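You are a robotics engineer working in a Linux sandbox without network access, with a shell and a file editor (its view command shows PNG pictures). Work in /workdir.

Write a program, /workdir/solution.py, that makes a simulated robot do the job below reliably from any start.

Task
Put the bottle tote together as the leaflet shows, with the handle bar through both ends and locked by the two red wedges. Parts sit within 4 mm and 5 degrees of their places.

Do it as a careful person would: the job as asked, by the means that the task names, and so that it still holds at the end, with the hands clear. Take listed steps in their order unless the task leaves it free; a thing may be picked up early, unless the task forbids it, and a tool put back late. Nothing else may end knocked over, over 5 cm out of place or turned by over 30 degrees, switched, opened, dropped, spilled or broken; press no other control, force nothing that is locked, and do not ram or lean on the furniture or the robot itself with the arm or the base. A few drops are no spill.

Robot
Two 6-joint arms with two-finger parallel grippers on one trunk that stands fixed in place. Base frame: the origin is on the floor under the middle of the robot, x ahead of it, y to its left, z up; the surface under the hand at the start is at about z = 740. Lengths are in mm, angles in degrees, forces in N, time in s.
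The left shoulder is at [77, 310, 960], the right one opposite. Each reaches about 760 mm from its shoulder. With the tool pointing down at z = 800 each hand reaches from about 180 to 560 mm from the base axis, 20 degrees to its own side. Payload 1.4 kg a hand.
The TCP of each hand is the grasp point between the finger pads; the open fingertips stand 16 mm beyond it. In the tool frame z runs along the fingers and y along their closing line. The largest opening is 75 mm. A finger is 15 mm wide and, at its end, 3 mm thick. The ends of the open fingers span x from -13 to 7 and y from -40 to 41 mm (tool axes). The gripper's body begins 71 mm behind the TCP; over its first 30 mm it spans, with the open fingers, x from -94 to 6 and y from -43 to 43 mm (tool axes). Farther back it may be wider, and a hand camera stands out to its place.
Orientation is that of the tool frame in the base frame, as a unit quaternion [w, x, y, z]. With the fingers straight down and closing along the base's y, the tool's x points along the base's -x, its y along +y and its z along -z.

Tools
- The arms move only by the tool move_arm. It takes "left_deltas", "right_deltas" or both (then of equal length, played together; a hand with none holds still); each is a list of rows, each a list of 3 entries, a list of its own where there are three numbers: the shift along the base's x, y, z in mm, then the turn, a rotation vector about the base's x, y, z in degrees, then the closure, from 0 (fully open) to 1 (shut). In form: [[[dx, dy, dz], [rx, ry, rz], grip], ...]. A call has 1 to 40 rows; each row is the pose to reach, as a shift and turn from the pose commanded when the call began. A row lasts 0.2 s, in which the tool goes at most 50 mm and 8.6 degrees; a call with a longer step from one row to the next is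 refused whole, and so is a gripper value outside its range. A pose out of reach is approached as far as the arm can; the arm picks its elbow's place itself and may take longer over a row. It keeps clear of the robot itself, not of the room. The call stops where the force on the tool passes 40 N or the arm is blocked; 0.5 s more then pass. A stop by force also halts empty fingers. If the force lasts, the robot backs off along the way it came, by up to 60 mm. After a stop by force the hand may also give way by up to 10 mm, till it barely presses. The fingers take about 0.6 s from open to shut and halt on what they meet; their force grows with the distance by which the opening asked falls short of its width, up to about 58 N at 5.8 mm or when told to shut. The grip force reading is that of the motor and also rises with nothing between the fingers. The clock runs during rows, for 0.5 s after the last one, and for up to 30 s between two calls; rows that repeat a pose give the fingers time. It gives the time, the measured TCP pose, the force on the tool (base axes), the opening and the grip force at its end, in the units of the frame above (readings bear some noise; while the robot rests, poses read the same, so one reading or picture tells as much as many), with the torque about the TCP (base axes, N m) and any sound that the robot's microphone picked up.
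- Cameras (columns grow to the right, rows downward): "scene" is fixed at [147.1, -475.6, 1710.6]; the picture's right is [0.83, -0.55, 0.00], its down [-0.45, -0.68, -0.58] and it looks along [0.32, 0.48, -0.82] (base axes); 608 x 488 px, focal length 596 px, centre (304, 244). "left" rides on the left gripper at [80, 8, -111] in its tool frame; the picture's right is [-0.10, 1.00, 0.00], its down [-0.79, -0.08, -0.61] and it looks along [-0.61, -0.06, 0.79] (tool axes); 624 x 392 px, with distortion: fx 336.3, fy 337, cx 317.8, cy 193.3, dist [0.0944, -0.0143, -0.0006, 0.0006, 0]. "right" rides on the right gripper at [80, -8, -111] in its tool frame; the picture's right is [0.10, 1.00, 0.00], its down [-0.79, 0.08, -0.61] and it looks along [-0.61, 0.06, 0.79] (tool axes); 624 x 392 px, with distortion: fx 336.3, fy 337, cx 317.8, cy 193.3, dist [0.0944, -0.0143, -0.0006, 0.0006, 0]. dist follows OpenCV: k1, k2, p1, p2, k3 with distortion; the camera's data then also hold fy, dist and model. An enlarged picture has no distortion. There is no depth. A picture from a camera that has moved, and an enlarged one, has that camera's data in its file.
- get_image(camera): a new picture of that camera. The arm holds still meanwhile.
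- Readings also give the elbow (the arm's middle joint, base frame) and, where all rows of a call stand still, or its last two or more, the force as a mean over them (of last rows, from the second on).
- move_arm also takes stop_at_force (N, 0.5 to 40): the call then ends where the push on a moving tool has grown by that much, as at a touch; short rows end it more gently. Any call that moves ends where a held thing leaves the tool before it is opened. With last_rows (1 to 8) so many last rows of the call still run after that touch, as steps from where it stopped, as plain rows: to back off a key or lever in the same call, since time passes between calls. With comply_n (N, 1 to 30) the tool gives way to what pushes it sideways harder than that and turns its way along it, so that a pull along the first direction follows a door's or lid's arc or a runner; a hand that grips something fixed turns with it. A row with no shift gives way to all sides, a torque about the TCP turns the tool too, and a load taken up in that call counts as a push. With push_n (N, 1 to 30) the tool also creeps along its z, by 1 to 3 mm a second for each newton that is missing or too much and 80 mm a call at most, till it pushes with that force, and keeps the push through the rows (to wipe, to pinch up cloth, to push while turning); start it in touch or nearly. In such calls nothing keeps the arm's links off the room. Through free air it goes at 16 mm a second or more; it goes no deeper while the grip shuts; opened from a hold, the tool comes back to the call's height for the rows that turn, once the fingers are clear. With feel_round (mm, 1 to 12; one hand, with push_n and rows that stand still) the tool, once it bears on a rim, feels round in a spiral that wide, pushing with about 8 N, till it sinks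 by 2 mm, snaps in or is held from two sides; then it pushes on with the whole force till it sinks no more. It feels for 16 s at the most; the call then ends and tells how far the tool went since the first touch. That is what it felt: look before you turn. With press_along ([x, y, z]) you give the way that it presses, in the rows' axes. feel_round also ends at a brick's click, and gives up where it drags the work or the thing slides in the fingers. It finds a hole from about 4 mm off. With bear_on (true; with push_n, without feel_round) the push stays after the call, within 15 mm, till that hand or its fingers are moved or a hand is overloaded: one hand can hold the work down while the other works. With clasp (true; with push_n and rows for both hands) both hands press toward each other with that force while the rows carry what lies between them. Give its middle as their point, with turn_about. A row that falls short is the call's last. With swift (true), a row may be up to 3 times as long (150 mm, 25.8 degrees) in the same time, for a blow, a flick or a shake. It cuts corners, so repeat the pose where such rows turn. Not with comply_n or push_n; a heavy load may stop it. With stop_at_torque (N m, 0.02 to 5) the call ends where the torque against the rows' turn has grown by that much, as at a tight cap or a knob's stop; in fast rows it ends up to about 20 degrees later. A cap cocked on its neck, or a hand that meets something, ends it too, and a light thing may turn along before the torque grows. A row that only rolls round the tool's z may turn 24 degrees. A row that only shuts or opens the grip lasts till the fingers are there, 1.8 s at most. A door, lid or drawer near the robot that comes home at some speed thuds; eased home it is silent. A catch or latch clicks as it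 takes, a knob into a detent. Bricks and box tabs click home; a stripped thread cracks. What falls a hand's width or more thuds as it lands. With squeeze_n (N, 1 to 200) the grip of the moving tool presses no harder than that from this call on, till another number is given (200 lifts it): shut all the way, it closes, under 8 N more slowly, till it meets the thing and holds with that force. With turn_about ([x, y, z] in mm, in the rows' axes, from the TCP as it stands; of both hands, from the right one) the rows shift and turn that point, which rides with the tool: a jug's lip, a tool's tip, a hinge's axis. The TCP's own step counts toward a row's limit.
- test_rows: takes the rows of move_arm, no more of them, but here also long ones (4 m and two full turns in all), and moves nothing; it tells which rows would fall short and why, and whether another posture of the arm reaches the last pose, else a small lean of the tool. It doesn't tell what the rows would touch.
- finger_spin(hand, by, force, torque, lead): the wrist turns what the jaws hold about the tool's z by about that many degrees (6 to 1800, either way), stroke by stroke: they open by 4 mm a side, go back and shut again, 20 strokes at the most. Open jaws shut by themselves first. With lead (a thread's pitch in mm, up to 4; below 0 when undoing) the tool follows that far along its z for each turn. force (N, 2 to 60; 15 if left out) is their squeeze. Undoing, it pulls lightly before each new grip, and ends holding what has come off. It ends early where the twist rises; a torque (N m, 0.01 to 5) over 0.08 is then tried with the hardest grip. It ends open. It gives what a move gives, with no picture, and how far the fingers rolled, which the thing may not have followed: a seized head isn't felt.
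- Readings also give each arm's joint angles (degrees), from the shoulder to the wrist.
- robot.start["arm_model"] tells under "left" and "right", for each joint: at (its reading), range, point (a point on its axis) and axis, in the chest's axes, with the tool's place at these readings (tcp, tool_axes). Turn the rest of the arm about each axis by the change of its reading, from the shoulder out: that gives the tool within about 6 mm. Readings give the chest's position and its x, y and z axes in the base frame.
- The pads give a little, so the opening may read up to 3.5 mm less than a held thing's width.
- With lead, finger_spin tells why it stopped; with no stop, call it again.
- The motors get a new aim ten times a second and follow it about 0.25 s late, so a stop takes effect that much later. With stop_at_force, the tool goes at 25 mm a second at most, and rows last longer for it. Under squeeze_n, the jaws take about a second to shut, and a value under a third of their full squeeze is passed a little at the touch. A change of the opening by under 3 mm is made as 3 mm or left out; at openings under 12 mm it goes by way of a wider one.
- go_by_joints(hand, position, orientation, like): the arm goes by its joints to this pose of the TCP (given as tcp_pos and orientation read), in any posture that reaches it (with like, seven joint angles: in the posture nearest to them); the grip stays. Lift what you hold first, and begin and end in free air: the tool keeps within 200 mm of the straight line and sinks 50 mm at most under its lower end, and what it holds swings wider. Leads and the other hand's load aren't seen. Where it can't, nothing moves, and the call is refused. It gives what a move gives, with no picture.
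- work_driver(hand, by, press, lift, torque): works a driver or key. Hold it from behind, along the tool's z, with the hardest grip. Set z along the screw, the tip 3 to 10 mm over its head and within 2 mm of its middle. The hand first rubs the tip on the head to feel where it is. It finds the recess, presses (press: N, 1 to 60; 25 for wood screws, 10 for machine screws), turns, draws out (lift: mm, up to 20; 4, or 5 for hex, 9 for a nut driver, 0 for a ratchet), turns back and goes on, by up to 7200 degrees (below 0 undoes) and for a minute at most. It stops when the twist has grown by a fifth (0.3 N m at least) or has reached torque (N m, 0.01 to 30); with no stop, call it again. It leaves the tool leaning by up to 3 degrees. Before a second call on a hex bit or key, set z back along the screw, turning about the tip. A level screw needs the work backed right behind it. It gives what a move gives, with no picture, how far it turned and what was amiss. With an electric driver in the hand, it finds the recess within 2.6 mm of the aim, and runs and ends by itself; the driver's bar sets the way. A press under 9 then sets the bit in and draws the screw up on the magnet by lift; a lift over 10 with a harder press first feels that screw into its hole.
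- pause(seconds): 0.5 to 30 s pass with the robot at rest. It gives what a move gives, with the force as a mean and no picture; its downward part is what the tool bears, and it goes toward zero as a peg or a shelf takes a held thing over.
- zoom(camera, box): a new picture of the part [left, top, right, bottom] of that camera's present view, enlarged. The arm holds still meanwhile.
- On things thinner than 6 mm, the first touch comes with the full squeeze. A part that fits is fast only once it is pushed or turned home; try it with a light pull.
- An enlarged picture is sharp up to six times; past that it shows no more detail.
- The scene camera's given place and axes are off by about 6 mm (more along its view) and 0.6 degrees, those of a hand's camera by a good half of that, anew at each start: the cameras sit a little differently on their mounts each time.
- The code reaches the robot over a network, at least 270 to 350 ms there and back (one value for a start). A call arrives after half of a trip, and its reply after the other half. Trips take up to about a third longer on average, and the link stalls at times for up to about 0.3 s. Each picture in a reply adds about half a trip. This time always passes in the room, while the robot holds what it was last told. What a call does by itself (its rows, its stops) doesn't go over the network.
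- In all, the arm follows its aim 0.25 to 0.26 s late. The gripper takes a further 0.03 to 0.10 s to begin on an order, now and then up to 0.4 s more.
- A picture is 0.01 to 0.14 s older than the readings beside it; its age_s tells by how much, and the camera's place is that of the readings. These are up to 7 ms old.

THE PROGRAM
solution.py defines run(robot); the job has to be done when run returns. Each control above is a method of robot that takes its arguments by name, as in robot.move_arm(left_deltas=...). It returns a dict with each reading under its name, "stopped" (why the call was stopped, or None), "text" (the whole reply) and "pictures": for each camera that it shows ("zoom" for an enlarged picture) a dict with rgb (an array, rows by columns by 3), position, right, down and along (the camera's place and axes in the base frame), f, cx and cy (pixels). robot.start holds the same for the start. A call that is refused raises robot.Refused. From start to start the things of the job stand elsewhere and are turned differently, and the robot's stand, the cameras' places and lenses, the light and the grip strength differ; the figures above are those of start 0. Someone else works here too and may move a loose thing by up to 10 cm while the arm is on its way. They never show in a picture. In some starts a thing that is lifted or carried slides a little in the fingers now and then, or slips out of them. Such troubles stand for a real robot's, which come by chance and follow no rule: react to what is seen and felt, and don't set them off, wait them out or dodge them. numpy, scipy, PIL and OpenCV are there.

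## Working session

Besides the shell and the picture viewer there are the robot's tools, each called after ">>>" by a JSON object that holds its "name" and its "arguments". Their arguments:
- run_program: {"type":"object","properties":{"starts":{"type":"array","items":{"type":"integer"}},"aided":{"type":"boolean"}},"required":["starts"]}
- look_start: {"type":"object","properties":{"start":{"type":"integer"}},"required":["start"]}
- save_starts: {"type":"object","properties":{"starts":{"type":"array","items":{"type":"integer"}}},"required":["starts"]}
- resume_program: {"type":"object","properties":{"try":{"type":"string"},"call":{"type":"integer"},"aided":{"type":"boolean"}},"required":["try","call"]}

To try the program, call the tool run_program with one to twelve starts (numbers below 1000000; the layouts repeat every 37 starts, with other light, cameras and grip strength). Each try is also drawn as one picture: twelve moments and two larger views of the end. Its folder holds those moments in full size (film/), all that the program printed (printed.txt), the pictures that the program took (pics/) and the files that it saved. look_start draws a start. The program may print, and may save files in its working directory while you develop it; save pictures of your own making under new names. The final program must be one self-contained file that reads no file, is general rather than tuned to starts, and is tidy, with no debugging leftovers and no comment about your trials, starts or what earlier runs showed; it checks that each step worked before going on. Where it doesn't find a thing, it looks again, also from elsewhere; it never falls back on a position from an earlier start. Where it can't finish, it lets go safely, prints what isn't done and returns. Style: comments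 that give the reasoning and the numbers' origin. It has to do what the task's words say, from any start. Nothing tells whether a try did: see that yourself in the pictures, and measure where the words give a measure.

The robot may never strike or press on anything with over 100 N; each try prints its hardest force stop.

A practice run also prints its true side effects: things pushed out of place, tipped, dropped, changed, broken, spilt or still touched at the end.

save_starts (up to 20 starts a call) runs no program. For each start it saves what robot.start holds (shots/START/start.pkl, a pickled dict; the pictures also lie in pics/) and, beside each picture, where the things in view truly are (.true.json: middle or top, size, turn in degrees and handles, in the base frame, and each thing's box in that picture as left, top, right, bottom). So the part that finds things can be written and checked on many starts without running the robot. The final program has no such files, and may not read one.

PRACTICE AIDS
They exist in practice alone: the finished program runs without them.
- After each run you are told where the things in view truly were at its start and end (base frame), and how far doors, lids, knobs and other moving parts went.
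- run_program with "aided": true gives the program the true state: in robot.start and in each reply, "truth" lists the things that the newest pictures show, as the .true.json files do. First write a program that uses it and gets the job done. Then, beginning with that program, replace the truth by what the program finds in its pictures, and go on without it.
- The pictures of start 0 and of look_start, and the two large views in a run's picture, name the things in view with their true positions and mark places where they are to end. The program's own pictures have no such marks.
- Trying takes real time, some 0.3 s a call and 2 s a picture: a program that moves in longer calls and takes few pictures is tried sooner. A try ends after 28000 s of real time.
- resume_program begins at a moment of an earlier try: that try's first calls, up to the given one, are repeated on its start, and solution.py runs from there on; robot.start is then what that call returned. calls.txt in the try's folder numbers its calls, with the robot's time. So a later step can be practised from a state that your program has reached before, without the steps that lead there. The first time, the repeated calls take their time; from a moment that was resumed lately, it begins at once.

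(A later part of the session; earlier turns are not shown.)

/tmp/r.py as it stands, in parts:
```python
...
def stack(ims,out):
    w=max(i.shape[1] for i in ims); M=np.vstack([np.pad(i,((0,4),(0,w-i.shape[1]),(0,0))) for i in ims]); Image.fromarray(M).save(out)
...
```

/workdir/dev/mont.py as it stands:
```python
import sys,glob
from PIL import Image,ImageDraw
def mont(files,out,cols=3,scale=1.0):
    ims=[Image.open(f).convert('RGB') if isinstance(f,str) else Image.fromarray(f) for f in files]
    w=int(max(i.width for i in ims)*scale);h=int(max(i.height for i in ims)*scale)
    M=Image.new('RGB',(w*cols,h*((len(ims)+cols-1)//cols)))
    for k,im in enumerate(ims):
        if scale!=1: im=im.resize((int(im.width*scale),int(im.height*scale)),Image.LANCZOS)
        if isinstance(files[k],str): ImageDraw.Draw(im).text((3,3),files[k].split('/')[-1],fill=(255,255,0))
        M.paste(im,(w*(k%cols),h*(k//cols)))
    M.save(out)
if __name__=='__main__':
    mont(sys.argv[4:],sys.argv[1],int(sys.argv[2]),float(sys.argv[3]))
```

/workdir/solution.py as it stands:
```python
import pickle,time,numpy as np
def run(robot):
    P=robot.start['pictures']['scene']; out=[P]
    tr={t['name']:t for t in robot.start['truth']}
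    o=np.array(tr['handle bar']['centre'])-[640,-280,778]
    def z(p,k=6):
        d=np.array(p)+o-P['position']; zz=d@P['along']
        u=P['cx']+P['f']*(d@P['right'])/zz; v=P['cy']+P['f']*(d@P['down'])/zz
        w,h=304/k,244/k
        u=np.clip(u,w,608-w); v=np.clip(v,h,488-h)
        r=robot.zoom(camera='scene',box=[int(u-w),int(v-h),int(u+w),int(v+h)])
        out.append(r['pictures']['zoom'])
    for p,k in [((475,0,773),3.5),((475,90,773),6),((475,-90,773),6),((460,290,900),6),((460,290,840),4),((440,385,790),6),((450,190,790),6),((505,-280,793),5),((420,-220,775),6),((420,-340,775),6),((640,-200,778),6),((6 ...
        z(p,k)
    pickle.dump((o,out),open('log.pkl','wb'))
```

```bash
mkdir -p /workdir/src; cd /workdir; cat > src/10_geom.py <<'EOF'
import cv2
import numpy as np
from scipy.spatial import ConvexHull
from scipy.spatial.transform import Rotation

# ---------------------------------------------------------------------------
# Poses and solids.  Lengths in mm, angles in degrees, poses as 4 x 4 matrices.
# ---------------------------------------------------------------------------

X, Y, Z = np.eye(3)


def unit(v):
    return v / np.maximum(np.linalg.norm(v, axis=-1, keepdims=True), 1e-12)


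def pose(at=(0, 0, 0), turn=(0, 0, 0)):
    """A pose from a position and a rotation vector or matrix."""
    T = np.eye(4)
    turn = np.asarray(turn, float)
    T[:3, :3] = turn if turn.ndim == 2 else Rotation.from_rotvec(turn, degrees=True).as_matrix()
    T[:3, 3] = at
    return T


def inv(T):
    return pose(-T[:3, 3] @ T[:3, :3], T[:3, :3].T)


def apply(T, points):
    return np.asarray(points, float) @ T[:3, :3].T + T[:3, 3]


def turn_of(T):
    return Rotation.from_matrix(T[:3, :3]).as_rotvec(degrees=True)


def moved(T, step, pivot=None):
    """T shifted by step[:3] and turned by step[3:] about pivot (its own origin by default)."""
    pivot = T[:3, 3] if pivot is None else np.asarray(pivot, float)
    return pose(pivot + step[:3], step[3:]) @ pose(-pivot) @ T


def shifted(T, by):
    return pose(by) @ T


def step_between(A, B, pivot=None):
    """The step for which moved(A, step, pivot) is B."""
    pivot = A[:3, 3] if pivot is None else np.asarray(pivot, float)
    D = B @ inv(A)
    return np.r_[apply(D, pivot) - pivot, turn_of(D)]


def box(xs, ys, zs):
    return np.array([(x, y, z) for x in xs for y in ys for z in zs], float)


def slab(outline, thickness):
    """A convex outline in the x-z plane, made into a plate."""
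    return np.array([(x, y, z) for x, z in outline for y in (-thickness / 2, thickness / 2)], float)


def both(*pieces, flip=(-1, 1, 1)):
    """The pieces and their mirror images."""
    return list(pieces) + [piece * flip for piece in pieces]


class Solid:
    """A union of convex pieces, each given by its corners, all of one material."""

    def __init__(self, pieces, material, outlined=True):
        self.material = material
        self.corners = np.vstack(pieces)
        self.centre = (self.corners.min(0) + self.corners.max(0)) / 2
        self.size = np.ptp(self.corners, axis=0)
        self.radius = np.linalg.norm(self.corners - self.centre, axis=1).max()
        faces = [np.unique(ConvexHull(piece).equations.round(6), axis=0) for piece in pieces]
        most = max(map(len, faces))
        self.planes = np.array([np.vstack([f] + [f[:1]] * (most - len(f))) for f in faces])
        lines = [line for piece, f in zip(pieces, faces) for line in self._hull_edges(piece, f)]
        self.skin = np.unique(np.vstack([np.linspace(a, b, 2 + int(np.linalg.norm(b - a) / 9))
                                         for a, b in lines]).round(1), axis=0)
        edges = [run for line in lines for run in self._creases(*line)] if outlined else []
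        self.edges = np.unique(np.reshape(edges, (-1, 2, 3)).round(2), axis=0)

    @staticmethod
    def _hull_edges(piece, faces):
        on = np.abs(piece @ faces[:, :3].T + faces[:, 3]) < 0.01
        piece, on = piece[on.sum(1) >= 3], on[on.sum(1) >= 3]
        return [sorted((piece[i], piece[j]), key=tuple) for i in range(len(piece)) for j in range(i)
                if (on[i] & on[j]).sum() >= 2 and np.abs(piece[i] - piece[j]).max() > 0.01]

    def _creases(self, a, b):
        """The stretches of a piece's edge that are edges of the whole solid, not seams in a face."""
        along = unit(b - a)
        u = unit(np.cross(along, (0.3, 0.5, 0.8)))
        angles = np.arange(24)[:, None] * np.pi / 12
        ring = 0.1 * (np.cos(angles) * u + np.sin(angles) * np.cross(along, u))
        stops = np.linspace(a, b, 2 + min(int(np.linalg.norm(b - a) * 2), 230))
        inside = self.distance(((stops[1:] + stops[:-1]) / 2)[:, None] + ring) < 1e-4
        sharp = ~np.isin(inside.sum(1), (12, 24))
        bounds = np.flatnonzero(np.diff(np.r_[0, sharp, 0])).reshape(-1, 2)
        return [stops[run] for run in bounds if np.linalg.norm(np.diff(stops[run], axis=0)) > 2]

    def distance(self, points):
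        """How far points lie outside (at the least); negative inside."""
        heights = points.reshape(-1, 3) @ self.planes[..., :3].reshape(-1, 3).T + self.planes[..., 3].ravel()
        return heights.reshape(-1, *self.planes.shape[:2]).max(2).min(1).reshape(points.shape[:-1])

    def hit(self, origin, rays):
        """For each ray, the multiple of it at which it enters the solid, and the normal there."""
        normals = self.planes[..., :3]
        slope = (rays @ normals.reshape(-1, 3).T).reshape(len(rays), *normals.shape[:2]) + 1e-12
        reach = -(normals @ origin + self.planes[..., 3]) / slope
        entries = np.where(slope < 0, reach, -np.inf)
        enter, leave = entries.max(2), np.where(slope > 0, reach, np.inf).min(2)
        enter[(enter >= leave) | (enter <= 0)] = np.inf
        each, piece = np.arange(len(rays)), enter.argmin(1)
        return enter[each, piece], normals[piece, entries[each, piece].argmax(1)]


class Frame:
    """A pose in the world that may ride on another frame, as a held part rides on a hand."""

    def __init__(self, T=np.eye(4), parent=None, pivot=(0, 0, 0)):
        self.parent, self.local, self.pivot = parent, T, np.asarray(pivot, float)

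    @property
    def T(self):
        return self.local if self.parent is None else self.parent.T @ self.local

    @T.setter
    def T(self, T):
        self.local = T if self.parent is None else inv(self.parent.T) @ T

    @property
    def centre(self):
        return apply(self.T, self.pivot)

    def ride_on(self, parent):
        T = self.T
        self.parent = parent
        self.T = T

    def rides_on(self, other):
        return self is other or (self.parent is not None and self.parent.rides_on(other))


class Body(Frame):
    """A solid somewhere in the world."""

    def __init__(self, name, solid, T=np.eye(4), parent=None):
        super().__init__(T, parent, solid.centre)
        self.name, self.solid = name, solid


def cast(origin, rays, bodies):
    """What each ray meets first: depth, index of the body (-1: none) and normal."""
    depth, which, normal = np.full(len(rays), np.inf), np.full(len(rays), -1), np.zeros((len(rays), 3))
    directions = unit(rays)
    for index, body in enumerate(bodies):
        T = body.T
        to_body = apply(T, body.solid.centre) - origin
        near = np.flatnonzero(to_body @ to_body - (directions @ to_body) ** 2 < body.solid.radius ** 2)
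        if len(near):
            reach, facing = body.solid.hit((origin - T[:3, 3]) @ T[:3, :3], rays[near] @ T[:3, :3])
            first = reach < depth[near]
            near = near[first]
            depth[near], which[near], normal[near] = reach[first], index, facing[first] @ T[:3, :3].T
    return depth, which, normal


EOF
cat > src/15_kit.py <<'EOF'
# ---------------------------------------------------------------------------
# The kit, measured in enlarged pictures.  A part's x runs along it, its y
# through its thickness, and its origin is the middle of its lower edge.  The
# world's origin is on the board under the middle of the tote's floor, with
# axes like the robot's.  Every joint has 1.5 mm of play.
# ---------------------------------------------------------------------------

END = Solid([box((-55, 55), (-6, 6), (0, 8)), box((-85, 85), (-6, 6), (8, 68)),
             box((-62.25, 62.25), (-6, 6), (68, 88)), slab([(-50, 88), (50, 88), (28, 150), (-28, 150)], 12),
             slab([(-28, 174), (28, 174), (28, 179), (20, 187), (-20, 187), (-28, 179)], 12)]
            + both(box((73.75, 85), (-6, 6), (68, 88)), box((11, 28), (-6, 6), (150, 174))), "cherry")
LONG = Solid([box((-87, 87), (-4, 4), (0, 41))] + both(box((4.75, 87), (-4, 4), (41, 76))), "pine")
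SHORT = Solid([box((-61.5, 61.5), (-4, 4), (34, 68))] + both(box((4.75, 61.5), (-4, 4), (0, 34))), "pine")
RAIL = Solid([box((-115, 115), (-5, 5), (20, 40)), box((-87.25, 87.25), (-5, 5), (0, 20))]
             + both(box((100.75, 115), (-5, 5), (0, 20))), "walnut")
BAR = Solid([box((-100, 100), (-10, 10), (0, 22))]
            + both(np.vstack([box((113.5, 125), (-10, 10), (0, 22)), box((128,), (-7, 7), (3, 19))]),
                   *both(box((100, 113.5), (4.25, 10), (0, 22)), flip=(1, -1, 1))), "pine")
WEDGE = Solid([slab([(-11, 30), (11, 30), (11, 60), (7, 64), (-7, 64), (-11, 60)], 12),
               box((-3.5, 3.5), (-6, 6), (0, 30))], "red")

FLOOR = Solid([box((-85, 85), (-115, 115), (0, 10))]
              + both(box((-55.75, 55.75), (100.75, 115), (10, 18)), flip=(1, -1, 1))
              + both(box((55.75, 85), (-115, 115), (10, 18)), box((4.75, 55.75), (-87.25, 87.25), (10, 18))), "cherry")
BOARD = Solid([box((-105, 195), (-420, 420), (-15, 0))], "board")
TABLE = Solid([box((-300, 500), (-600, 600), (-45, -15))], "table", outlined=False)

ALONG_Y = (0, 0, -90)
STORED = {"far end": (END, pose((-15, 255, 0))), "near end": (END, pose((-15, 320, 0))),
          "long divider": (LONG, pose((30, -280, 0), ALONG_Y)), "short divider": (SHORT, pose((-25, 190, 0))),
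          "rail 1": (RAIL, pose((-80, -280, 0), ALONG_Y)), "rail 2": (RAIL, pose((-25, -280, 0), ALONG_Y)),
          "bar": (BAR, pose((165, -280, 12), ALONG_Y)),
          "wedge 1": (WEDGE, pose((-70, 385, 3))), "wedge 2": (WEDGE, pose((0, 385, 3)))}


def holder(name):
    """The two strips between which a plate stands."""
    solid, T = STORED[name]
    inner = solid.size[1] / 2 + 1
    return [apply(T, strip) for strip in both(box((-45, 45), (inner, inner + 10), (0, 18)), flip=(1, -1, 1))]


HOLDERS = Solid([strip for name in list(STORED)[:6] for strip in holder(name)]
                + both(box((86, 101), (-60, 60), (0, 10))) + both(box((-50, 50), (116, 131), (0, 10)), flip=(1, -1, 1))
                + [box((145, 185), (y - 6, y + 6), (0, 12)) for y in (-210, -350)]
                + [box((-95, 25), (365, 405), (0, 33))], "oak")


EOF
cat > src/20_vision.py <<'EOF'
# ---------------------------------------------------------------------------
# Seeing.  The edges of the modelled bodies are projected into the pictures and
# the poses of cameras and parts are adjusted till they lie on the real edges.
# ---------------------------------------------------------------------------

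# Hue of each material as (log red/green, log blue/green), which shading and shadows
# hardly change, and how far it strays.
HUES = {"cherry": (0.65, -0.5, 0.2), "walnut": (0.35, -0.25, 0.2), "pine": (0.12, -0.45, 0.2),
        "red": (1.1, -0.3, 0.3), "oak": (0.35, -0.65, 0.25), "board": (0.0, 0.0, 0.15),
        "table": (-0.22, -0.22, 0.15), "robot": (0, 0, 0.2), None: (0.1, -0.2, 0.8)}
RANDOM = np.random.default_rng(0)


def hue(rgb):
    # The offset keeps the grain of dark pixels from turning into colour.
    logs = np.log(rgb + 8.0)
    return logs[..., (0, 2)] - logs[..., 1:2]


class Camera(Frame):
    def __init__(self, name, T, parent=None):
        super().__init__(T, parent)
        self.name, self.tint = name, np.zeros(2)


class View:
    """One picture, free of distortion, taken by a camera."""

    def __init__(self, camera, picture):
        self.camera, self.f = camera, picture["f"]
        self.middle = np.array([picture["cx"], picture["cy"]])
        rgb = np.ascontiguousarray(picture["rgb"])
        if picture.get("dist") is not None:
            K = np.array([[self.f, 0, self.middle[0]], [0, picture["fy"], self.middle[1]], [0, 0, 1]])
            square = K.copy()
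            square[1, 1] = self.f
            rgb = cv2.undistort(rgb, K, np.array(picture["dist"], float), None, square)
        self.rgb = cv2.GaussianBlur(rgb.astype(np.float32), (0, 0), 0.7)
        self.size = np.array(rgb.shape[1::-1])

    def project(self, points):
        seen = apply(inv(self.camera.T), points)
        return self.middle + self.f * seen[..., :2] / np.maximum(seen[..., 2:], 1e-6), seen[..., 2]

    def rays(self, pixels):
        """Directions of the pixels, scaled to a depth of one."""
        flat = (np.reshape(pixels, (-1, 2)) - self.middle) / self.f
        return np.c_[flat, np.ones(len(flat))] @ self.camera.T[:3, :3].T

    def shows(self, pixels, border=4):
        return ((pixels > border) & (pixels < self.size - border)).all(-1)

    def colours(self, pixels):
        grid = (pixels.reshape(len(pixels), -1, 2) - 0.5).astype(np.float32)
        return cv2.remap(self.rgb, grid, None, cv2.INTER_LINEAR,
                         borderMode=cv2.BORDER_REPLICATE).reshape(*pixels.shape[:-1], 3)


class Marks:
    """Short stretches of the bodies' edges that a view should show, and the edges found near them."""

    LENGTH = 22  # px: long enough to average out grain, short enough to stand a few degrees of turn
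    KEPT = 6     # candidate edges per stretch

    def __init__(self, view, bodies, wanted):
        self.view, self.bodies = view, bodies
        ends, owner = [np.zeros((0, 2, 3))], [np.zeros(0, int)]
        for index, body in enumerate(bodies):
            if body in wanted and len(body.solid.edges):
                ends.append(self._cut(apply(body.T, body.solid.edges)))
                owner.append(np.full(len(ends[-1]), index))
        ends, owner = np.concatenate(ends), np.concatenate(owner)
        pixels, depth = view.project(ends)
        span = pixels[:, 1] - pixels[:, 0]
        across = unit(span[:, ::-1] * (-1, 1))
        # Rays on both sides of a stretch, near both of its ends, tell whether it shows and between what.
        probes = (pixels.mean(1)[:, None, None] + np.array([-0.35, 0.35])[:, None, None] * span[:, None, None]
                  + np.array([-1.2, 1.2])[:, None] * across[:, None, None])
        reach, which, normal = cast(view.camera.T[:3, 3], view.rays(probes), bodies)
        reach, which, normal = reach.reshape(-1, 2, 2), which.reshape(-1, 2, 2), normal.reshape(-1, 2, 2, 3)
        own_depth = depth @ np.array([[0.85, 0.15], [0.15, 0.85]])
        slack = (1 + 5 * own_depth / view.f)[..., None]
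        gap = reach - own_depth[..., None]
        shown = ((gap > -slack).all((1, 2)) & ((gap < slack) & (which == owner[:, None, None])).any(2).all(1)
                 & (which[:, 0] == which[:, 1]).all(1))
        # Between like faces of one material there is next to nothing to see.
        looks = np.array([HUES[b.solid.material] for b in bodies] + [HUES[None]])[which[:, 0]]
        alike = (looks[:, 0] == looks[:, 1]).all(1)
        shown &= ~(alike & ((normal[:, 0, 0] * normal[:, 0, 1]).sum(1) > 0.9))
        self.owner, self.point, self.looks = owner[shown], ends.mean(1)[shown], looks[shown]
        self.pixel, self.span, self.across = pixels.mean(1)[shown], span[shown], across[shown]
        self.depth, self.alike = depth.mean(1)[shown], alike[shown]

    def _cut(self, edges):
        pixels, depth = self.view.project(edges)
        length = np.linalg.norm(edges[:, 1] - edges[:, 0], axis=1)
        apparent = np.where(depth.min(1) > 30, np.linalg.norm(pixels[:, 1] - pixels[:, 0], axis=1), 1e4)
        count = np.clip(np.round(apparent / self.LENGTH), 1, np.maximum(length // 3, 1)).astype(int)
        edge = np.repeat(np.arange(len(edges)), count)
        start = np.arange(len(edge)) - np.repeat(np.cumsum(count) - count, count)
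        share = (start[:, None] + np.array([0.06, 0.94])) / count[edge, None]
        ends = edges[edge, :1] + share[..., None] * (edges[edge, 1:] - edges[edge, :1])
        pixels, depth = self.view.project(ends)
        return ends[self.view.shows(pixels).all(1) & (depth > 30).all(1)
                    & (np.linalg.norm(pixels[:, 1] - pixels[:, 0], axis=1) > 4)]

    def slopes(self, frames):
        """How far each stretch moves across itself (px) per mm and degree of each frame's step."""
        view = self.view
        flat = (self.pixel - view.middle) / view.f
        push = (np.c_[self.across, -(self.across * flat).sum(1)] @ view.camera.T[:3, :3].T
                * (view.f / self.depth)[:, None])
        columns = []
        for frame in frames:
            carried = np.array([body.rides_on(frame) for body in self.bodies], float)[self.owner]
            sign = (carried - view.camera.rides_on(frame))[:, None]
            columns += [sign * push, sign * np.radians(np.cross(self.point - frame.centre, push))]
        self.scale = np.linalg.norm(push, axis=1)
        return np.hstack(columns)

    def search(self, radius):
        """Find the colour steps within radius px of each stretch, and rate them by contrast and hue."""
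        offsets = np.arange(-radius - 4, radius + 5.0)
        pixels = (self.pixel[:, None, None] + offsets[:, None, None] * self.across[:, None, None]
                  + np.linspace(-0.45, 0.45, 9)[:, None] * self.span[:, None, None])
        profile = self.view.colours(pixels).mean(2)
        step = np.linalg.norm(profile[:, 2:] - profile[:, :-2], axis=2)
        before, here, after = step[:, 2:-4], step[:, 3:-3], step[:, 4:-2]
        sides = np.stack([profile[:, :-8] + profile[:, 1:-7] + profile[:, 2:-6],
                          profile[:, 6:-2] + profile[:, 7:-1] + profile[:, 8:]], 2) / 3
        contrast = here / (profile[:, 4:-4].mean(2) + 25)
        hues = hue(sides) - self.view.camera.tint
        astray = (np.linalg.norm(hues - self.looks[:, None, :, :2], axis=3) / self.looks[:, None, :, 2]) ** 2
        merit = contrast ** 2 / (contrast ** 2 + 0.12 ** 2) / (1 + astray ** 2 / 2).prod(2)
        merit *= (here > before) & (here >= after) & self.view.shows(pixels[:, 4:-4, 4], 3)
        place = offsets[4:-4] + np.clip((before - after) / (2 * (before - 2 * here + after) - 1e-9), -0.5, 0.5)
        best = np.argsort(-merit, axis=1)[:, :self.KEPT]
        self.sides = np.take_along_axis(sides, best[..., None, None], 1)
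        return np.take_along_axis(place, best, 1), np.take_along_axis(merit, best, 1)


def agree(slopes, places, merits, spread, noise, tries):
    """The step of the frames on which most stretches agree, by trial of many guided guesses.

    A guess takes a few stretches one after another, draws for each one of the edges that are still
    possible, and narrows its own uncertainty by it (a Kalman update)."""
    count = len(spread)
    mean, cover = np.zeros((tries, count)), np.tile(spread, (tries, 1, 1))
    chance = merits.max(1) ** 2 / (merits.sum(1) + 0.3) + 1e-6
    each = np.arange(tries)
    for _ in range(2 * count + 4):
        # Of a handful of stretches, the one that is still least foreseeable tells the most.
        offer = RANDOM.choice(len(slopes), (tries, 3), p=chance / chance.sum())
        doubt = ((slopes[offer] @ cover) * slopes[offer]).sum(2) / noise[offer] ** 2
        pick = offer[each, doubt.argmax(1)]
        row = slopes[pick]
        gain = (cover @ row[..., None])[..., 0]
        variance = (gain * row).sum(1) + noise[pick] ** 2
        miss = places[pick] - (row * mean).sum(1)[:, None]
        odds = np.c_[merits[pick] * np.exp(-miss ** 2 / (2 * variance[:, None])), np.full(tries, 0.04)]
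        drawn = (odds.cumsum(1) < RANDOM.random((tries, 1)) * odds.sum(1, keepdims=True)).sum(1)
        taken = (drawn < miss.shape[1]) / variance
        mean += gain * (taken * miss[each, np.minimum(drawn, miss.shape[1] - 1)])[:, None]
        cover -= gain[:, :, None] * gain[:, None] * taken[:, None, None]
    mean[0] = 0

    def score(steps):
        miss = (places - (steps @ slopes.T)[..., None]) / noise[:, None]
        fit = (merits * np.maximum(1 - miss ** 2 / 4, 0)).max(2)
        return np.log1p(fit / 0.25).sum(1) - (steps @ np.linalg.inv(spread) * steps).sum(1)

    leaders = mean[np.argsort(-score(mean))[:8]]
    leaders = np.array([settle(slopes, places, merits, spread, noise, s, np.zeros(count))[0] for s in leaders])
    return leaders[score(leaders).argmax()]


def settle(slopes, places, merits, spread, noise, step, expected):
    """Robust least squares on the nearest good edge of each stretch, starting from step."""
    stiffness = np.linalg.inv(spread)
    each = np.arange(len(slopes))
    for _ in range(6):
        miss = (places - (slopes @ step)[:, None]) / noise[:, None]
        trust = merits / (merits + 0.15) * np.maximum(1 - miss ** 2 / 9, 0) ** 2
        best = trust.argmax(1)
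        # Neighbouring stretches err together, so each counts as a third of a measurement.
        weighted = slopes.T * trust[each, best] / (3 * noise ** 2)
        cover = np.linalg.inv(weighted @ slopes + stiffness)
        step = cover @ (weighted @ places[each, best] + stiffness @ expected)
    return step, cover, trust[each, best], best


def doubt(mm, degrees):
    """Covariance of a pose that is good to so many mm and degrees (one number or one per axis)."""
    return np.diag(np.r_[np.broadcast_to(mm, 3), np.broadcast_to(degrees, 3)].astype(float) ** 2)


class Fit:
    """Adjusts the free frames ({frame: covariance}) till the wanted bodies' edges match the views."""

    def __init__(self, views, bodies, free, wanted=None, search=True, expected=None):
        self.frames = list(free)
        self.spread = block_diag(*free.values())
        self.views, self.bodies, self.wanted = views, bodies, bodies if wanted is None else wanted
        self.start = [(expected or {}).get(frame, frame.local) for frame in self.frames]
        self.cover, self.marks, self.trust = self.spread, [], []
        for coarse in ([True] if search else []) + [False, False]:
            self._improve(coarse)

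    def _improve(self, coarse):
        self.marks = [m for m in (Marks(view, self.bodies, self.wanted) for view in self.views) if len(m.owner)]
        if not self.marks:
            return
        slopes, places, merits, noise = [], [], [], []
        for marks in self.marks:
            slopes.append(marks.slopes(self.frames))
            wander = np.sqrt(((slopes[-1] @ self.spread) * slopes[-1]).sum(1))
            radius = int(np.clip(2.5 * np.percentile(wander, 80), 5, 110)) if coarse else 5
            place, merit = marks.search(radius)
            places.append(place)
            merits.append(merit)
            # Edges are found to half a pixel; the parts' eased corners blur them by a fifth of a mm.
            noise.append(np.hypot(1 + radius / 100 if coarse else 0.5, 0.2 * marks.scale))
        slopes, places, merits, noise = (np.concatenate(a) for a in (slopes, places, merits, noise))
        step, expected = np.zeros(len(self.spread)), []
        for frame, start in zip(self.frames, self.start):
            expected.append(step_between(frame.T, frame.T @ inv(frame.local) @ start, frame.centre))
        if coarse:
            step = agree(slopes, places, merits, self.spread, noise, 300)
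        else:
            step, self.cover, trust, best = settle(slopes, places, merits, self.spread, noise, step,
                                                   np.concatenate(expected))
            cuts = np.cumsum([len(m.owner) for m in self.marks])[:-1]
            self.trust, self.best = np.split(trust, cuts), np.split(best, cuts)
        after = [inv(f.T @ inv(f.local)) @ moved(f.T, s, f.centre) for f, s in zip(self.frames, step.reshape(-1, 6))]
        for frame, local in zip(self.frames, after):
            frame.local = local

    def support(self, bodies=None, camera=None):
        """How many stretches of these bodies were found where they belong, and their share of all."""
        found = [t[[bodies is None or self.bodies[i] in bodies for i in m.owner]] > 0.3
                 for m, t in zip(self.marks, self.trust) if camera in (None, m.view.camera)]
        found = np.concatenate(found + [np.zeros(0, bool)])
        return int(found.sum()), found.sum() / max(len(found), 1)

    def doubt_of(self, frame):
        at = 6 * self.frames.index(frame)
        return self.cover[at:at + 6, at:at + 6]


EOF
sed -i 's/^from scipy.spatial import ConvexHull/from scipy.linalg import block_diag\nfrom scipy.spatial import ConvexHull/' src/10_geom.py
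cat > dev/lib.py <<'EOF'
import glob,pickle,time,sys
for _f in sorted(glob.glob('/workdir/src/[1-8]*.py')): exec(compile(open(_f).read(),_f,'exec'))
from mont import mont
np.set_printoptions(precision=2,suppress=True,linewidth=170)
def campose(P): return pose(P['position'],Rotation.from_matrix(np.array([P['right'],P['down'],P['along']]).T).as_matrix())
exec(open('/workdir/dev/draw.py').read())
EOF
cat > dev/draw.py <<'EOF'
def draw_fit(fit,view,k=1):
    im=cv2.resize(np.clip(255*(view.rgb/255)**.7,0,255).astype(np.uint8),None,fx=k,fy=k,interpolation=cv2.INTER_CUBIC)
    for m,t in zip(fit.marks,fit.trust):
        if m.view is view:
            for p,s,w in zip(m.pixel,m.span,t):
                a,b=((p-s*.35)*k-.5)*16,((p+s*.35)*k-.5)*16
                cv2.line(im,tuple(int(v) for v in a),tuple(int(v) for v in b),(0,255,0) if w>.3 else (0,80,255),1,cv2.LINE_AA,4)
    return im
def draw_bodies(view,bodies,wanted=None,k=1):
    im=cv2.resize(np.clip(255*(view.rgb/255)**.7,0,255).astype(np.uint8),None,fx=k,fy=k,interpolation=cv2.INTER_CUBIC)
    m=Marks(view,bodies,wanted or bodies)
    for p,s in zip(m.pixel,m.span):
        a,b=((p-s*.35)*k-.5)*16,((p+s*.35)*k-.5)*16
        cv2.line(im,tuple(int(v) for v in a),tuple(int(v) for v in b),(0,255,255),1,cv2.LINE_AA,4)
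    return im
EOF
cat > dev/t1.py <<'EOF'
from lib import *
D=pickle.load(open('dev/calib0.pkl','rb'))
def world(s):
    B=[Body(n,so) for n,so in (('floor',FLOOR),('board',BOARD),('table',TABLE),('holders',HOLDERS))]+[Body(n,so,T) for n,(so,T) in STORED.items()]
    drop={1:'rail 1',3:'rail 2',17:'rail 1'}.get(s)
    return [b for b in B if b.name!=drop]
if __name__=='__main__':
  ims=[];out={}
  for s,(R,t,pics) in D.items():
    o,_=pickle.load(open(f'runs/004_start{s}/log.pkl','rb'))
    B=world(s); cam=Camera('scene',shifted(campose(pics[0]),-o-[475,0,755])); V=[View(cam,P) for P in pics]
    t0=time.time(); f=Fit(V[:1],B,{cam:doubt(8,.7)}); t1=time.time()
    print(s,f.support(),step_between(cam.T,pose(t,R)),round(t1-t0,2))
    f=Fit(V[1:],B,{cam:doubt(8,.7)},search=False)
    f=Fit(V[1:],B,{cam:doubt(8,.7)},search=False)
    print(s,f.support(),step_between(cam.T,pose(t,R)),np.sqrt(np.diag(f.cover)),round(time.time()-t1,2))
    out[s]=cam.T
    if s in(0,1): ims+=[draw_fit(f,V[i]) for i in ((1,5,13) if s==0 else (1,6,14))]
    # colours
    H={}
    for m,tr,be in zip(f.marks,f.trust,f.best):
        sd=m.sides[np.arange(len(be)),be]
        for n,h in HUES.items():
            sel=(m.looks==h).all(2)&(tr>.1)[:,None]; H.setdefault(n,[]).append(np.c_[hue(sd[sel]),sd[sel].mean(1)])
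    for n,h in H.items():
        h=np.vstack(h)
        if len(h): print('   ',n,len(h),np.median(h,0),np.percentile(h,10,axis=0),np.percentile(h,90,axis=0))
  mont(ims,'/tmp/a.png',3); pickle.dump(out,open('dev/calib1.pkl','wb'))
EOF
time python3 dev/t1.py
```

```text
0 (260, np.float64(0.7602339181286549)) [-2.39 -1.27  0.78  0.02 -0.12  0.02] 0.14
0 (2309, np.float64(0.6781204111600587)) [-3.23  1.23  0.34 -0.08 -0.18 -0.02] [0.3  0.29 0.29 0.02 0.02 0.01] 1.11
    cherry 1758 [ 0.55 -0.48 56.91] [ 0.36 -0.6  23.26] [  0.7   -0.3  120.14]
    walnut 553 [ 0.31 -0.28 63.52] [ 0.24 -0.38 13.97] [ 0.4  -0.22 78.03]
    pine 767 [ 0.19 -0.4  96.1 ] [ 0.09 -0.46 56.05] [  0.23  -0.3  175.16]
    red 79 [ 0.81 -0.38 76.71] [ 0.51 -0.58 36.38] [  1.16  -0.19 125.99]
    oak 1260 [ 0.31 -0.46 48.9 ] [ 0.26 -0.55 26.39] [  0.38  -0.4  102.45]
    board 952 [ 0.02 -0.07 80.75] [-0.   -0.14 35.79] [  0.05  -0.04 144.84]
    table 197 [ -0.14  -0.23 130.8 ] [-0.16 -0.25 94.73] [ -0.11  -0.21 137.47]
1 (167, np.float64(0.6706827309236948)) [-0.42  0.75  0.79 -0.   -0.01 -0.01] 0.11
1 (2210, np.float64(0.673164788303381)) [-0.42  0.27  0.91  0.04 -0.02 -0.  ] [0.13 0.1  0.19 0.01 0.01 0.  ] 1.21
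    cherry 2500 [ 0.48 -0.45 85.31] [ 0.4  -0.55 31.97] [  0.57  -0.33 110.01]
    walnut 180 [ 0.2  -0.17 43.28] [ 0.06 -0.28 18.82] [ 0.31 -0.07 78.54]
    pine 844 [  0.09  -0.31 121.59] [ 0.04 -0.41 53.63] [  0.18  -0.24 175.98]
    red 150 [ 0.82 -0.37 79.96] [ 0.68 -0.42 37.68] [ 0.87 -0.23 96.05]
    oak 533 [ 0.25 -0.41 85.57] [ 0.2  -0.48 44.39] [  0.29  -0.34 123.71]
    board 620 [ -0.04  -0.01 109.37] [-0.07 -0.09 41.58] [  0.     0.01 138.68]
    table 169 [-0.24 -0.19 99.26] [-0.27 -0.22 46.44] [ -0.17  -0.16 111.79]
7 (215, np.float64(0.8022388059701493)) [-4.41 -2.38  0.14  0.12 -0.21  0.04] 0.11
7 (2947, np.float64(0.7686489306207616)) [-1.7  -0.18  0.24  0.01 -0.08  0.01] [0.38 0.4  0.15 0.02 0.02 0.01] 1.15
    cherry 1743 [ 0.56 -0.41 64.86] [ 0.47 -0.54 28.08] [  0.68  -0.31 111.2 ]
    walnut 679 [ 0.32 -0.25 46.34] [ 0.23 -0.31 16.67] [ 0.37 -0.19 68.21]
    pine 839 [  0.21  -0.36 103.25] [ 0.13 -0.4  53.39] [  0.25  -0.28 172.85]
    red 192 [ 0.91 -0.35 66.05] [ 0.66 -0.52 29.75] [  1.18  -0.17 105.62]
    oak 1410 [ 0.34 -0.43 53.29] [ 0.29 -0.47 20.28] [  0.42  -0.34 107.82]
    board 1573 [ 0.05 -0.04 73.78] [ 0.02 -0.2  24.81] [  0.14  -0.01 133.22]
    table 216 [-0.13 -0.22 86.33] [-0.17 -0.23 64.22] [ -0.11  -0.2  100.05]
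5 (195, np.float64(0.7116788321167883)) [ -5.59   6.11 -10.61   0.07  -0.61   0.05] 0.1
5 (2366, np.float64(0.7475513428120063)) [ -4.15   6.64 -10.54   0.05  -0.52   0.05] [0.29 0.21 0.32 0.02 0.02 0.01] 1.08
    cherry 1755 [ 0.57 -0.4  63.82] [ 0.4  -0.52 34.19] [  0.66  -0.24 111.4 ]
    walnut 562 [ 0.31 -0.2  61.84] [ 0.25 -0.29 17.51] [ 0.39 -0.15 77.55]
    pine 812 [  0.19  -0.33 106.07] [ 0.12 -0.38 57.63] [  0.25  -0.25 170.9 ]
    red 66 [ 0.78 -0.28 76.03] [ 0.56 -0.45 37.74] [  1.12  -0.12 110.07]
    oak 1001 [ 0.32 -0.38 64.49] [ 0.28 -0.47 27.26] [ 0.38 -0.32 95.95]
    board 1028 [ 0.04 -0.01 74.58] [ 0.02 -0.17 42.94] [  0.09   0.01 129.17]
    table 225 [ -0.12  -0.18 111.89] [-0.16 -0.2  81.44] [ -0.09  -0.16 119.43]
    None 21 [  0.16  -0.14 105.8 ] [ 0.15 -0.14 99.75] [  0.16  -0.13 117.04]
3 (174, np.float64(0.6373626373626373)) [-2.39  1.59  0.35 -0.05 -0.09  0.  ] 0.11
3 (2596, np.float64(0.6603917578224371)) [-0.57  0.02 -1.59 -0.03 -0.05 -0.02] [0.29 0.14 0.33 0.01 0.02 0.01] 1.15
    cherry 1912 [ 0.49 -0.41 78.76] [ 0.41 -0.53 29.84] [  0.58  -0.3  108.92]
    walnut 310 [ 0.19 -0.2  41.54] [ 0.11 -0.25 17.63] [ 0.24 -0.14 74.68]
    pine 911 [  0.12  -0.3  113.58] [ 0.06 -0.38 51.81] [  0.2   -0.22 179.57]
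    red 127 [ 0.84 -0.34 71.68] [ 0.71 -0.39 33.88] [ 0.88 -0.22 90.88]
    oak 1174 [ 0.26 -0.4  66.18] [ 0.21 -0.47 26.62] [  0.32  -0.33 114.48]
    board 1288 [-0.03  0.   87.61] [-0.06 -0.31 43.36] [  0.05   0.03 132.33]
    table 300 [-0.22 -0.18 85.92] [-0.24 -0.21 33.93] [ -0.17  -0.16 111.16]
17 (203, np.float64(0.8023715415019763)) [-2.97 -1.25  0.74  0.07 -0.14  0.01] 0.07
17 (2608, np.float64(0.7822435512897421)) [ 0.04  0.79  0.77 -0.04  0.02 -0.  ] [0.39 0.37 0.14 0.02 0.02 0.01] 1.02
    cherry 1668 [  0.5   -0.44 105.64] [ 0.39 -0.58 50.67] [  0.62  -0.35 157.22]
    walnut 389 [ 0.3  -0.27 70.96] [ 0.2  -0.34 22.93] [  0.33  -0.21 112.78]
    pine 834 [  0.15  -0.37 169.53] [ 0.03 -0.44 84.79] [  0.21  -0.24 230.59]
    red 147 [ 0.86 -0.38 99.54] [ 0.58 -0.55 51.61] [  1.11  -0.2  144.2 ]
    oak 1364 [ 0.3  -0.46 89.94] [ 0.24 -0.51 40.46] [  0.38  -0.34 162.54]
    board 1375 [  0.02  -0.08 111.65] [-0.01 -0.24 44.94] [  0.12  -0.04 188.17]
    table 231 [ -0.15  -0.24 126.13] [-0.18 -0.26 85.76] [ -0.12  -0.22 141.79]
real	0m11.294s
user	0m18.618s
sys	0m0.763s
```

View /tmp/a.png

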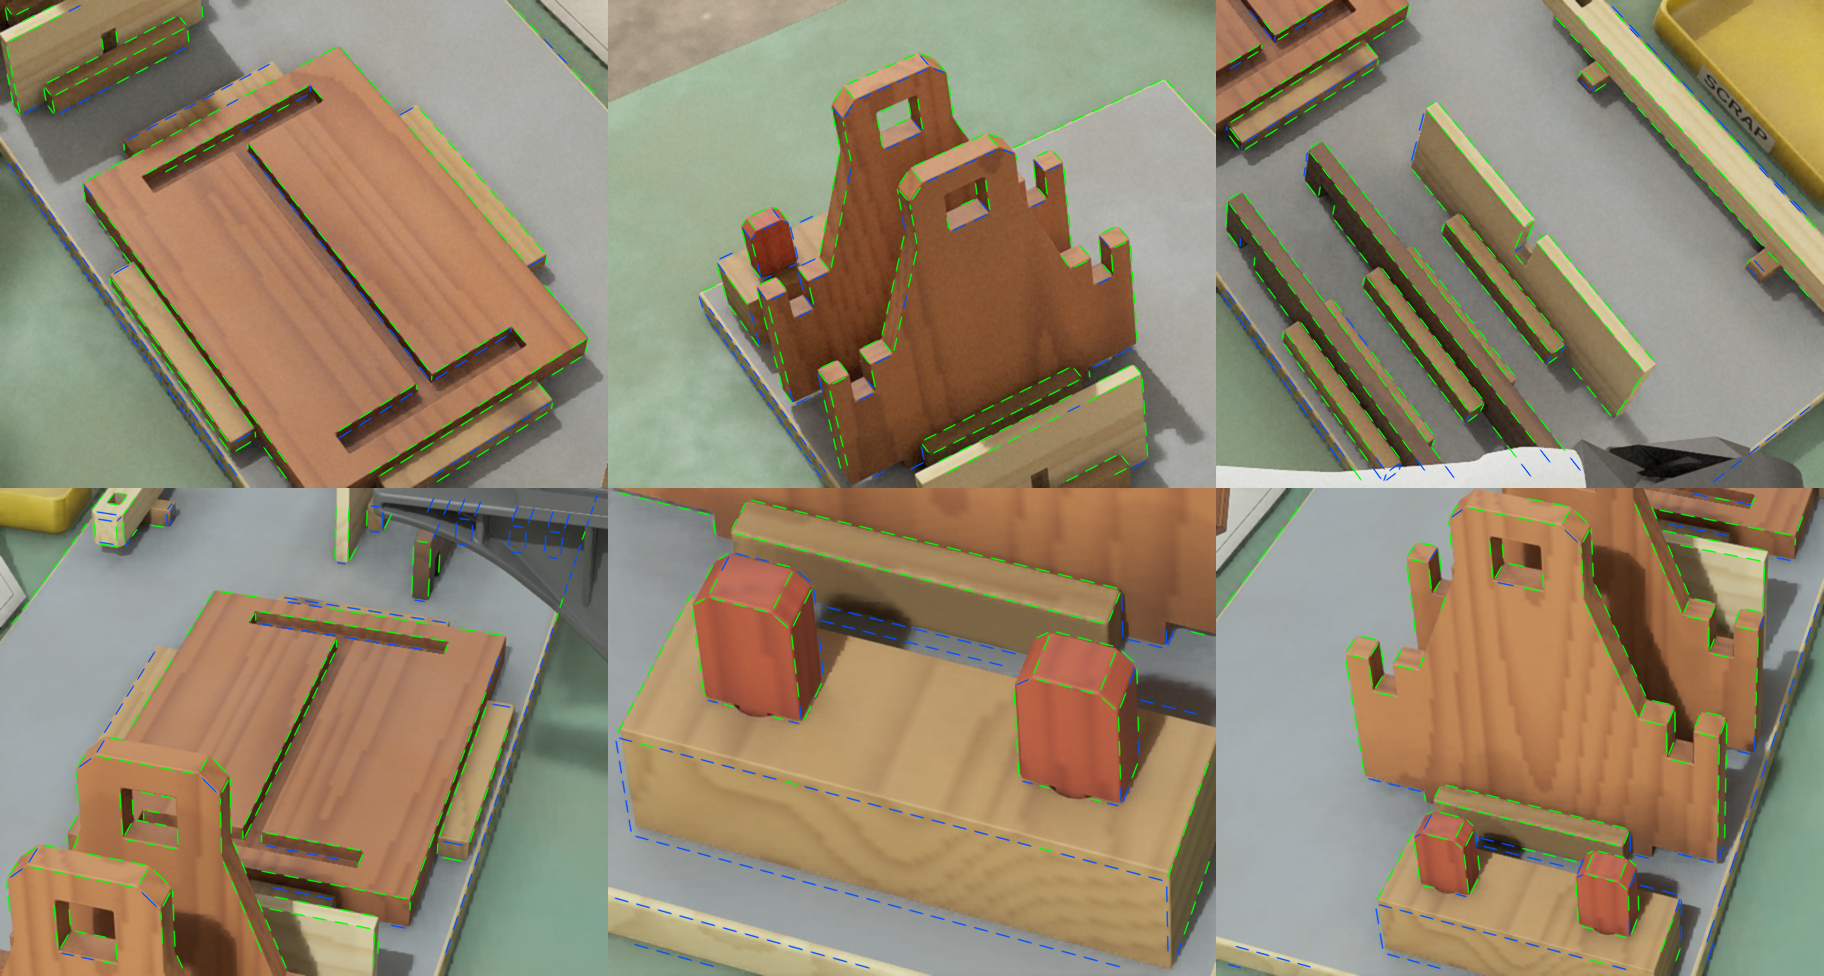

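```bash
cd /workdir; cat > src/30_kin.py <<'EOF'
# ---------------------------------------------------------------------------
# The arm: a turning base, three parallel pitch joints, a wrist yaw and a roll.
# Link lengths and ranges are those of robot.start["arm_model"]; the angles are
# counted so that one set of formulas serves both arms.
# ---------------------------------------------------------------------------

UPPER_ARM, FOREARM, WRIST_LINK = np.array([0, 0, 264.0]), np.array([245.0, 0, 60]), np.array([74.0, 0, 0])
TOOL_ON_WRIST = pose((166.3, 0, -44), (0, 90, 0))
LIMITS = np.array([(-148, 148), (-88, 118), (-88, 85), (-88, 88), (-88, 88), (-118, 118)], float)
JOINT_AXES = np.array([Z, Y, Y, Y, Z, X])
LINKS = np.array([(0, 0, 0), (20, 0, 0), UPPER_ARM, FOREARM, WRIST_LINK, (0, 0, 0)])


def chain(base, angles):
    """Poses of the six joints and of the tool."""
    turns = Rotation.from_rotvec(JOINT_AXES * np.reshape(angles, (6, 1)), degrees=True).as_matrix()
    poses = [pose(base)]
    for link, turn in zip(LINKS, turns):
        poses.append(poses[-1] @ pose(link, turn))
    return poses[1:] + [poses[-1] @ TOOL_ON_WRIST]


def angles_for(base, T):
    """Elbow-up joint angles for tool poses (any leading shape); NaN where the arm is too short."""
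    wrist = T @ inv(TOOL_ON_WRIST)
    x, y, z = np.moveaxis(wrist[..., :3, 3] - base, -1, 0)
    swing = np.arctan2(y, x)
    c, s = np.cos(swing)[..., None], np.sin(swing)[..., None]
    out, side = c * wrist[..., 0, :3] + s * wrist[..., 1, :3], c * wrist[..., 1, :3] - s * wrist[..., 0, :3]
    pitch = np.arctan2(-wrist[..., 2, 0], out[..., 0])
    pitch = np.where(pitch < -np.pi / 2, pitch + 2 * np.pi, pitch)
    r, h = np.hypot(x, y) - LINKS[1, 0] - WRIST_LINK[0] * np.cos(pitch), z + WRIST_LINK[0] * np.sin(pitch)
    a, b = UPPER_ARM[2], np.linalg.norm(FOREARM)
    with np.errstate(invalid="ignore"):
        bend = np.arccos((r * r + h * h - a * a - b * b) / (2 * a * b))
    shoulder = np.arctan2(r, h) - np.arctan2(b * np.sin(bend), a + b * np.cos(bend))
    elbow = bend - np.arctan2(FOREARM[0], FOREARM[2])
    return np.degrees(np.stack([swing, shoulder, elbow, pitch - shoulder - elbow,
                                np.arcsin(np.clip(side[..., 0], -1, 1)), np.arctan2(-side[..., 2], side[..., 1])], -1))


def leeway(angles):
    """Degrees to the nearest joint limit; very negative out of reach."""
    return np.nan_to_num(np.minimum(angles - LIMITS[:, 0], LIMITS[:, 1] - angles), nan=-99).min(-1)


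EOF
cat > dev/build.sh <<'EOF'
#!/bin/bash
# usage: build.sh extra files...
cd /workdir; cat src/[0-8]*.py "$@" > solution.py; python3 -m py_compile solution.py
EOF
chmod +x dev/build.sh
cat > dev/exp1.py <<'EOF'
import pickle
DOWN=np.diag([-1.,1,-1])
def run(robot):
    st=dict(robot.start); log=[]
    tr={t['name']:t for t in robot.start['truth']}
    o=np.array(tr['handle bar']['centre'])-[165,-280,23]
    BASE={'left':np.array([60,300,960.]),'right':np.array([60,-300,960.])}
    def read(s):
        q=st[s+'_orientation']; return pose(st[s+'_tcp_pos'],Rotation.from_quat([q[1],q[2],q[3],q[0]]).as_matrix())
    def go(s,T,g=0):
        A=read(s); a,b=angles_for(BASE[s],A),angles_for(BASE[s],T)
        for n in range(2,41):
            P=[chain(BASE[s],a+(b-a)*k/n)[-1] for k in range(n+1)]
            S=[step_between(P[k],P[k+1]) for k in range(n)]
            if max(max(np.linalg.norm(x[:3])/40,np.linalg.norm(x[3:])/8) for x in S)<1: break
        rows=[[list(x[:3]),list(x[3:]),g] for x in (step_between(A,p) for p in P[1:])]
        r=robot.move_arm(**{s+'_deltas':rows}); st.update(r)
        if r['stopped'] or 'reach' in r['text']: print(r['text'])
    rng=np.random.default_rng(1)
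    P0=robot.start['pictures']['scene']
    def zs(p,k):
        d=np.array(p)-P0['position']; zz=d@P0['along']
        u=P0['cx']+P0['f']*(d@P0['right'])/zz; v=P0['cy']+P0['f']*(d@P0['down'])/zz
        w,h=304/k,244/k
        u=np.clip(u,w,608-w); v=np.clip(v,h,488-h)
        return robot.zoom(camera='scene',box=[int(u-w),int(v-h),int(u+w),int(v+h)])['pictures']['zoom']
    home={s:read(s) for s in BASE}
    for s,sg in (('left',1),('right',-1)): go(s,pose((200,sg*520,990),DOWN))
    scene=[P0]+[zs(o+p,k) for p,k in (((0,0,10),3),((0,280,60),3),((40,-280,20),2.5),((300,100,100),2))]
    for s,sg in (('left',1),('right',-1)):
        n=0
        while n<22:
            aim=o+[rng.uniform(-60,60),sg*rng.uniform(-100,300),20]
            R=pose(turn=Z*rng.uniform(-100,100))[:3,:3]@DOWN
            R=pose(turn=[rng.uniform(-35,35),rng.uniform(-45,20),0])[:3,:3]@R
            look=R@np.array([-.45,0,.89]); T=pose(aim-look*rng.uniform(280,380)-R@[80,0,-111],R)
            if leeway(angles_for(BASE[s],T))<4 or T[2,3]<985 or T[0,3]>o[0]+80 or sg*T[1,3]<-50 or apply(T,(100,0,-111))[2]<1000: continue
            n+=1
            g=[0,0,.5,.8][n%4]
            go(s,T,g)
            e=dict(side=s,read={k:v for k,v in st.items() if k.startswith(s)},wide=robot.get_image(camera=s)['pictures'][s])
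            if n%3==0: e['zoom']=robot.zoom(camera=s,box=[212,60,412,186])['pictures']['zoom']
            if n%2==0: e['scene']=zs(apply(T,(-10,0,-70)),2.8)
            log.append(e)
        go(s,pose((200,sg*520,990),DOWN))
    pickle.dump((o,scene,log),open('log.pkl','wb'))
EOF
dev/build.sh dev/exp1.py
```

```text
(no output)
```

>>> {"name": "run_program", "arguments": {"starts": [0,7,5,16], "aided": true}}

```text
start 0: the program ran to its end; ended at 192 s after 132 calls; force stops 0; side effects: none; picture: runs/005_start0/film.png
truly, at the start (base frame, mm): tote end middle [460.0, 320.0, 849.0], turned 0.0 degrees; tote end middle [460.0, 255.0, 849.0], turned 0.0 degrees; long divider middle [505.0, -280.0, 793.0], turned -90.0 degrees; short divider middle [450.0, 190.0, 789.0], turned 0.0 degrees; side rail middle [395.0, -280.0, 775.0], turned -90.0 degrees; side rail middle [450.0, -280.0, 775.0], turned -90.0 degrees; handle bar middle [640.0, -280.0, 778.0], turned -90.0 degrees; tusk wedge middle [405.0, 385.0, 790.0], turned 0.0 degrees; tusk wedge middle [475.0, 385.0, 790.0], turned 0.0 degrees
truly, at the end (base frame, mm): tote end middle [460.0, 320.0, 849.0], turned 0.0 degrees; tote end middle [460.0, 255.0, 849.0], turned 0.0 degrees; long divider middle [505.0, -280.0, 793.0], turned -90.0 degrees; short divider middle [450.0, 190.0, 789.0], turned 0.0 degrees; side rail middle [395.0, -280.0, 775.0], turned -90.0 degrees; side rail middle [450.0, -280.0, 775.0], turned -90.0 degrees; handle bar middle [640.0, -280.0, 778.0], turned -90.0 degrees; tusk wedge middle [405.0, 385.0, 790.0], turned 0.0 degrees

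start 7: the program ran to its end; ended at 188 s after 132 calls; force stops 0; side effects: none; picture: runs/005_start7/film.png
truly, at the start (base frame, mm): tote end middle [460.0, 320.0, 849.0], turned 0.0 degrees; tote end middle [460.0, 255.0, 849.0], turned 0.0 degrees; long divider middle [505.0, -280.0, 793.0], turned -90.0 degrees; short divider middle [450.0, 190.0, 789.0], turned 0.0 degrees; side rail middle [395.0, -280.0, 775.0], turned -90.0 degrees; side rail middle [450.0, -280.0, 775.0], turned -90.0 degrees; handle bar middle [640.0, -280.0, 778.0], turned -90.0 degrees; tusk wedge middle [405.0, 385.0, 790.0], turned 0.0 degrees; tusk wedge middle [475.0, 385.0, 790.0], turned 0.0 degrees
truly, at the end (base frame, mm): tote end middle [460.0, 320.0, 849.0], turned 0.0 degrees; tote end middle [460.0, 255.0, 849.0], turned 0.0 degrees; long divider middle [505.0, -280.0, 793.0], turned -90.0 degrees; short divider middle [450.0, 190.0, 789.0], turned 0.0 degrees; side rail middle [395.0, -280.0, 775.0], turned -90.0 degrees; side rail middle [450.0, -280.0, 775.0], turned -90.0 degrees; handle bar middle [640.0, -280.0, 778.0], turned -90.0 degrees; tusk wedge middle [405.0, 385.0, 790.0], turned 0.0 degrees; tusk wedge middle [475.0, 385.0, 790.0], turned 0.0 degrees

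start 5: the program ran to its end; ended at 195 s after 132 calls; force stops 0; side effects: none; picture: runs/005_start5/film.png
truly, at the start (base frame, mm): tote end middle [510.0, 320.0, 849.0], turned 0.0 degrees; tote end middle [510.0, 255.0, 849.0], turned 0.0 degrees; long divider middle [555.0, -280.0, 793.0], turned -90.0 degrees; short divider middle [500.0, 190.0, 789.0], turned 0.0 degrees; side rail middle [445.0, -280.0, 775.0], turned -90.0 degrees; side rail middle [500.0, -280.0, 775.0], turned -90.0 degrees; handle bar middle [690.0, -280.0, 778.0], turned -90.0 degrees; tusk wedge middle [455.0, 385.0, 790.0], turned 0.0 degrees; tusk wedge middle [525.0, 385.0, 790.0], turned 0.0 degrees
truly, at the end (base frame, mm): tote end middle [510.0, 320.0, 849.0], turned 0.0 degrees; tote end middle [510.0, 255.0, 849.0], turned 0.0 degrees; long divider middle [555.0, -280.0, 793.0], turned -90.0 degrees; short divider middle [500.0, 190.0, 789.0], turned 0.0 degrees; side rail middle [445.0, -280.0, 775.0], turned -90.0 degrees; side rail middle [500.0, -280.0, 775.0], turned -90.0 degrees; handle bar middle [690.0, -280.0, 778.0], turned -90.0 degrees; tusk wedge middle [455.0, 385.0, 790.0], turned 0.0 degrees

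start 16: the program ran to its end; ended at 201 s after 132 calls; force stops 0; side effects: none; picture: runs/005_start16/film.png
truly, at the start (base frame, mm): tote end middle [460.0, 320.0, 849.0], turned 0.0 degrees; tote end middle [460.0, 255.0, 849.0], turned 0.0 degrees; long divider middle [505.0, -280.0, 793.0], turned -90.0 degrees; short divider middle [450.0, 190.0, 789.0], turned 0.0 degrees; side rail middle [395.0, -280.0, 775.0], turned -90.0 degrees; side rail middle [450.0, -280.0, 775.0], turned -90.0 degrees; handle bar middle [640.0, -280.0, 778.0], turned -90.0 degrees; tusk wedge middle [405.0, 385.0, 790.0], turned 0.0 degrees; tusk wedge middle [475.0, 385.0, 790.0], turned 0.0 degrees; tote floor middle [475.0, 0.0, 764.0], turned -90.0 degrees; tote board middle [520.0, 0.0, 764.0], turned -90.0 degrees
truly, at the end (base frame, mm): tote end middle [460.0, 320.0, 849.0], turned 0.0 degrees; tote end middle [460.0, 255.0, 849.0], turned 0.0 degrees; long divider middle [505.0, -280.0, 793.0], turned -90.0 degrees; short divider middle [450.0, 190.0, 789.0], turned 0.0 degrees; side rail middle [395.0, -280.0, 775.0], turned -90.0 degrees; side rail middle [450.0, -280.0, 775.0], turned -90.0 degrees; handle bar middle [640.0, -280.0, 778.0], turned -90.0 degrees; tusk wedge middle [405.0, 385.0, 790.0], turned 0.0 degrees; tusk wedge middle [475.0, 385.0, 790.0], turned 0.0 degrees
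```

```bash
cd /workdir; ls runs | tail -4; wc runs/005*/printed.txt
```

```text
005_start0
005_start16
005_start5
005_start7
0 0 0 runs/005_start0/printed.txt
0 0 0 runs/005_start16/printed.txt
0 0 0 runs/005_start5/printed.txt
0 0 0 runs/005_start7/printed.txt
0 0 0 total
```

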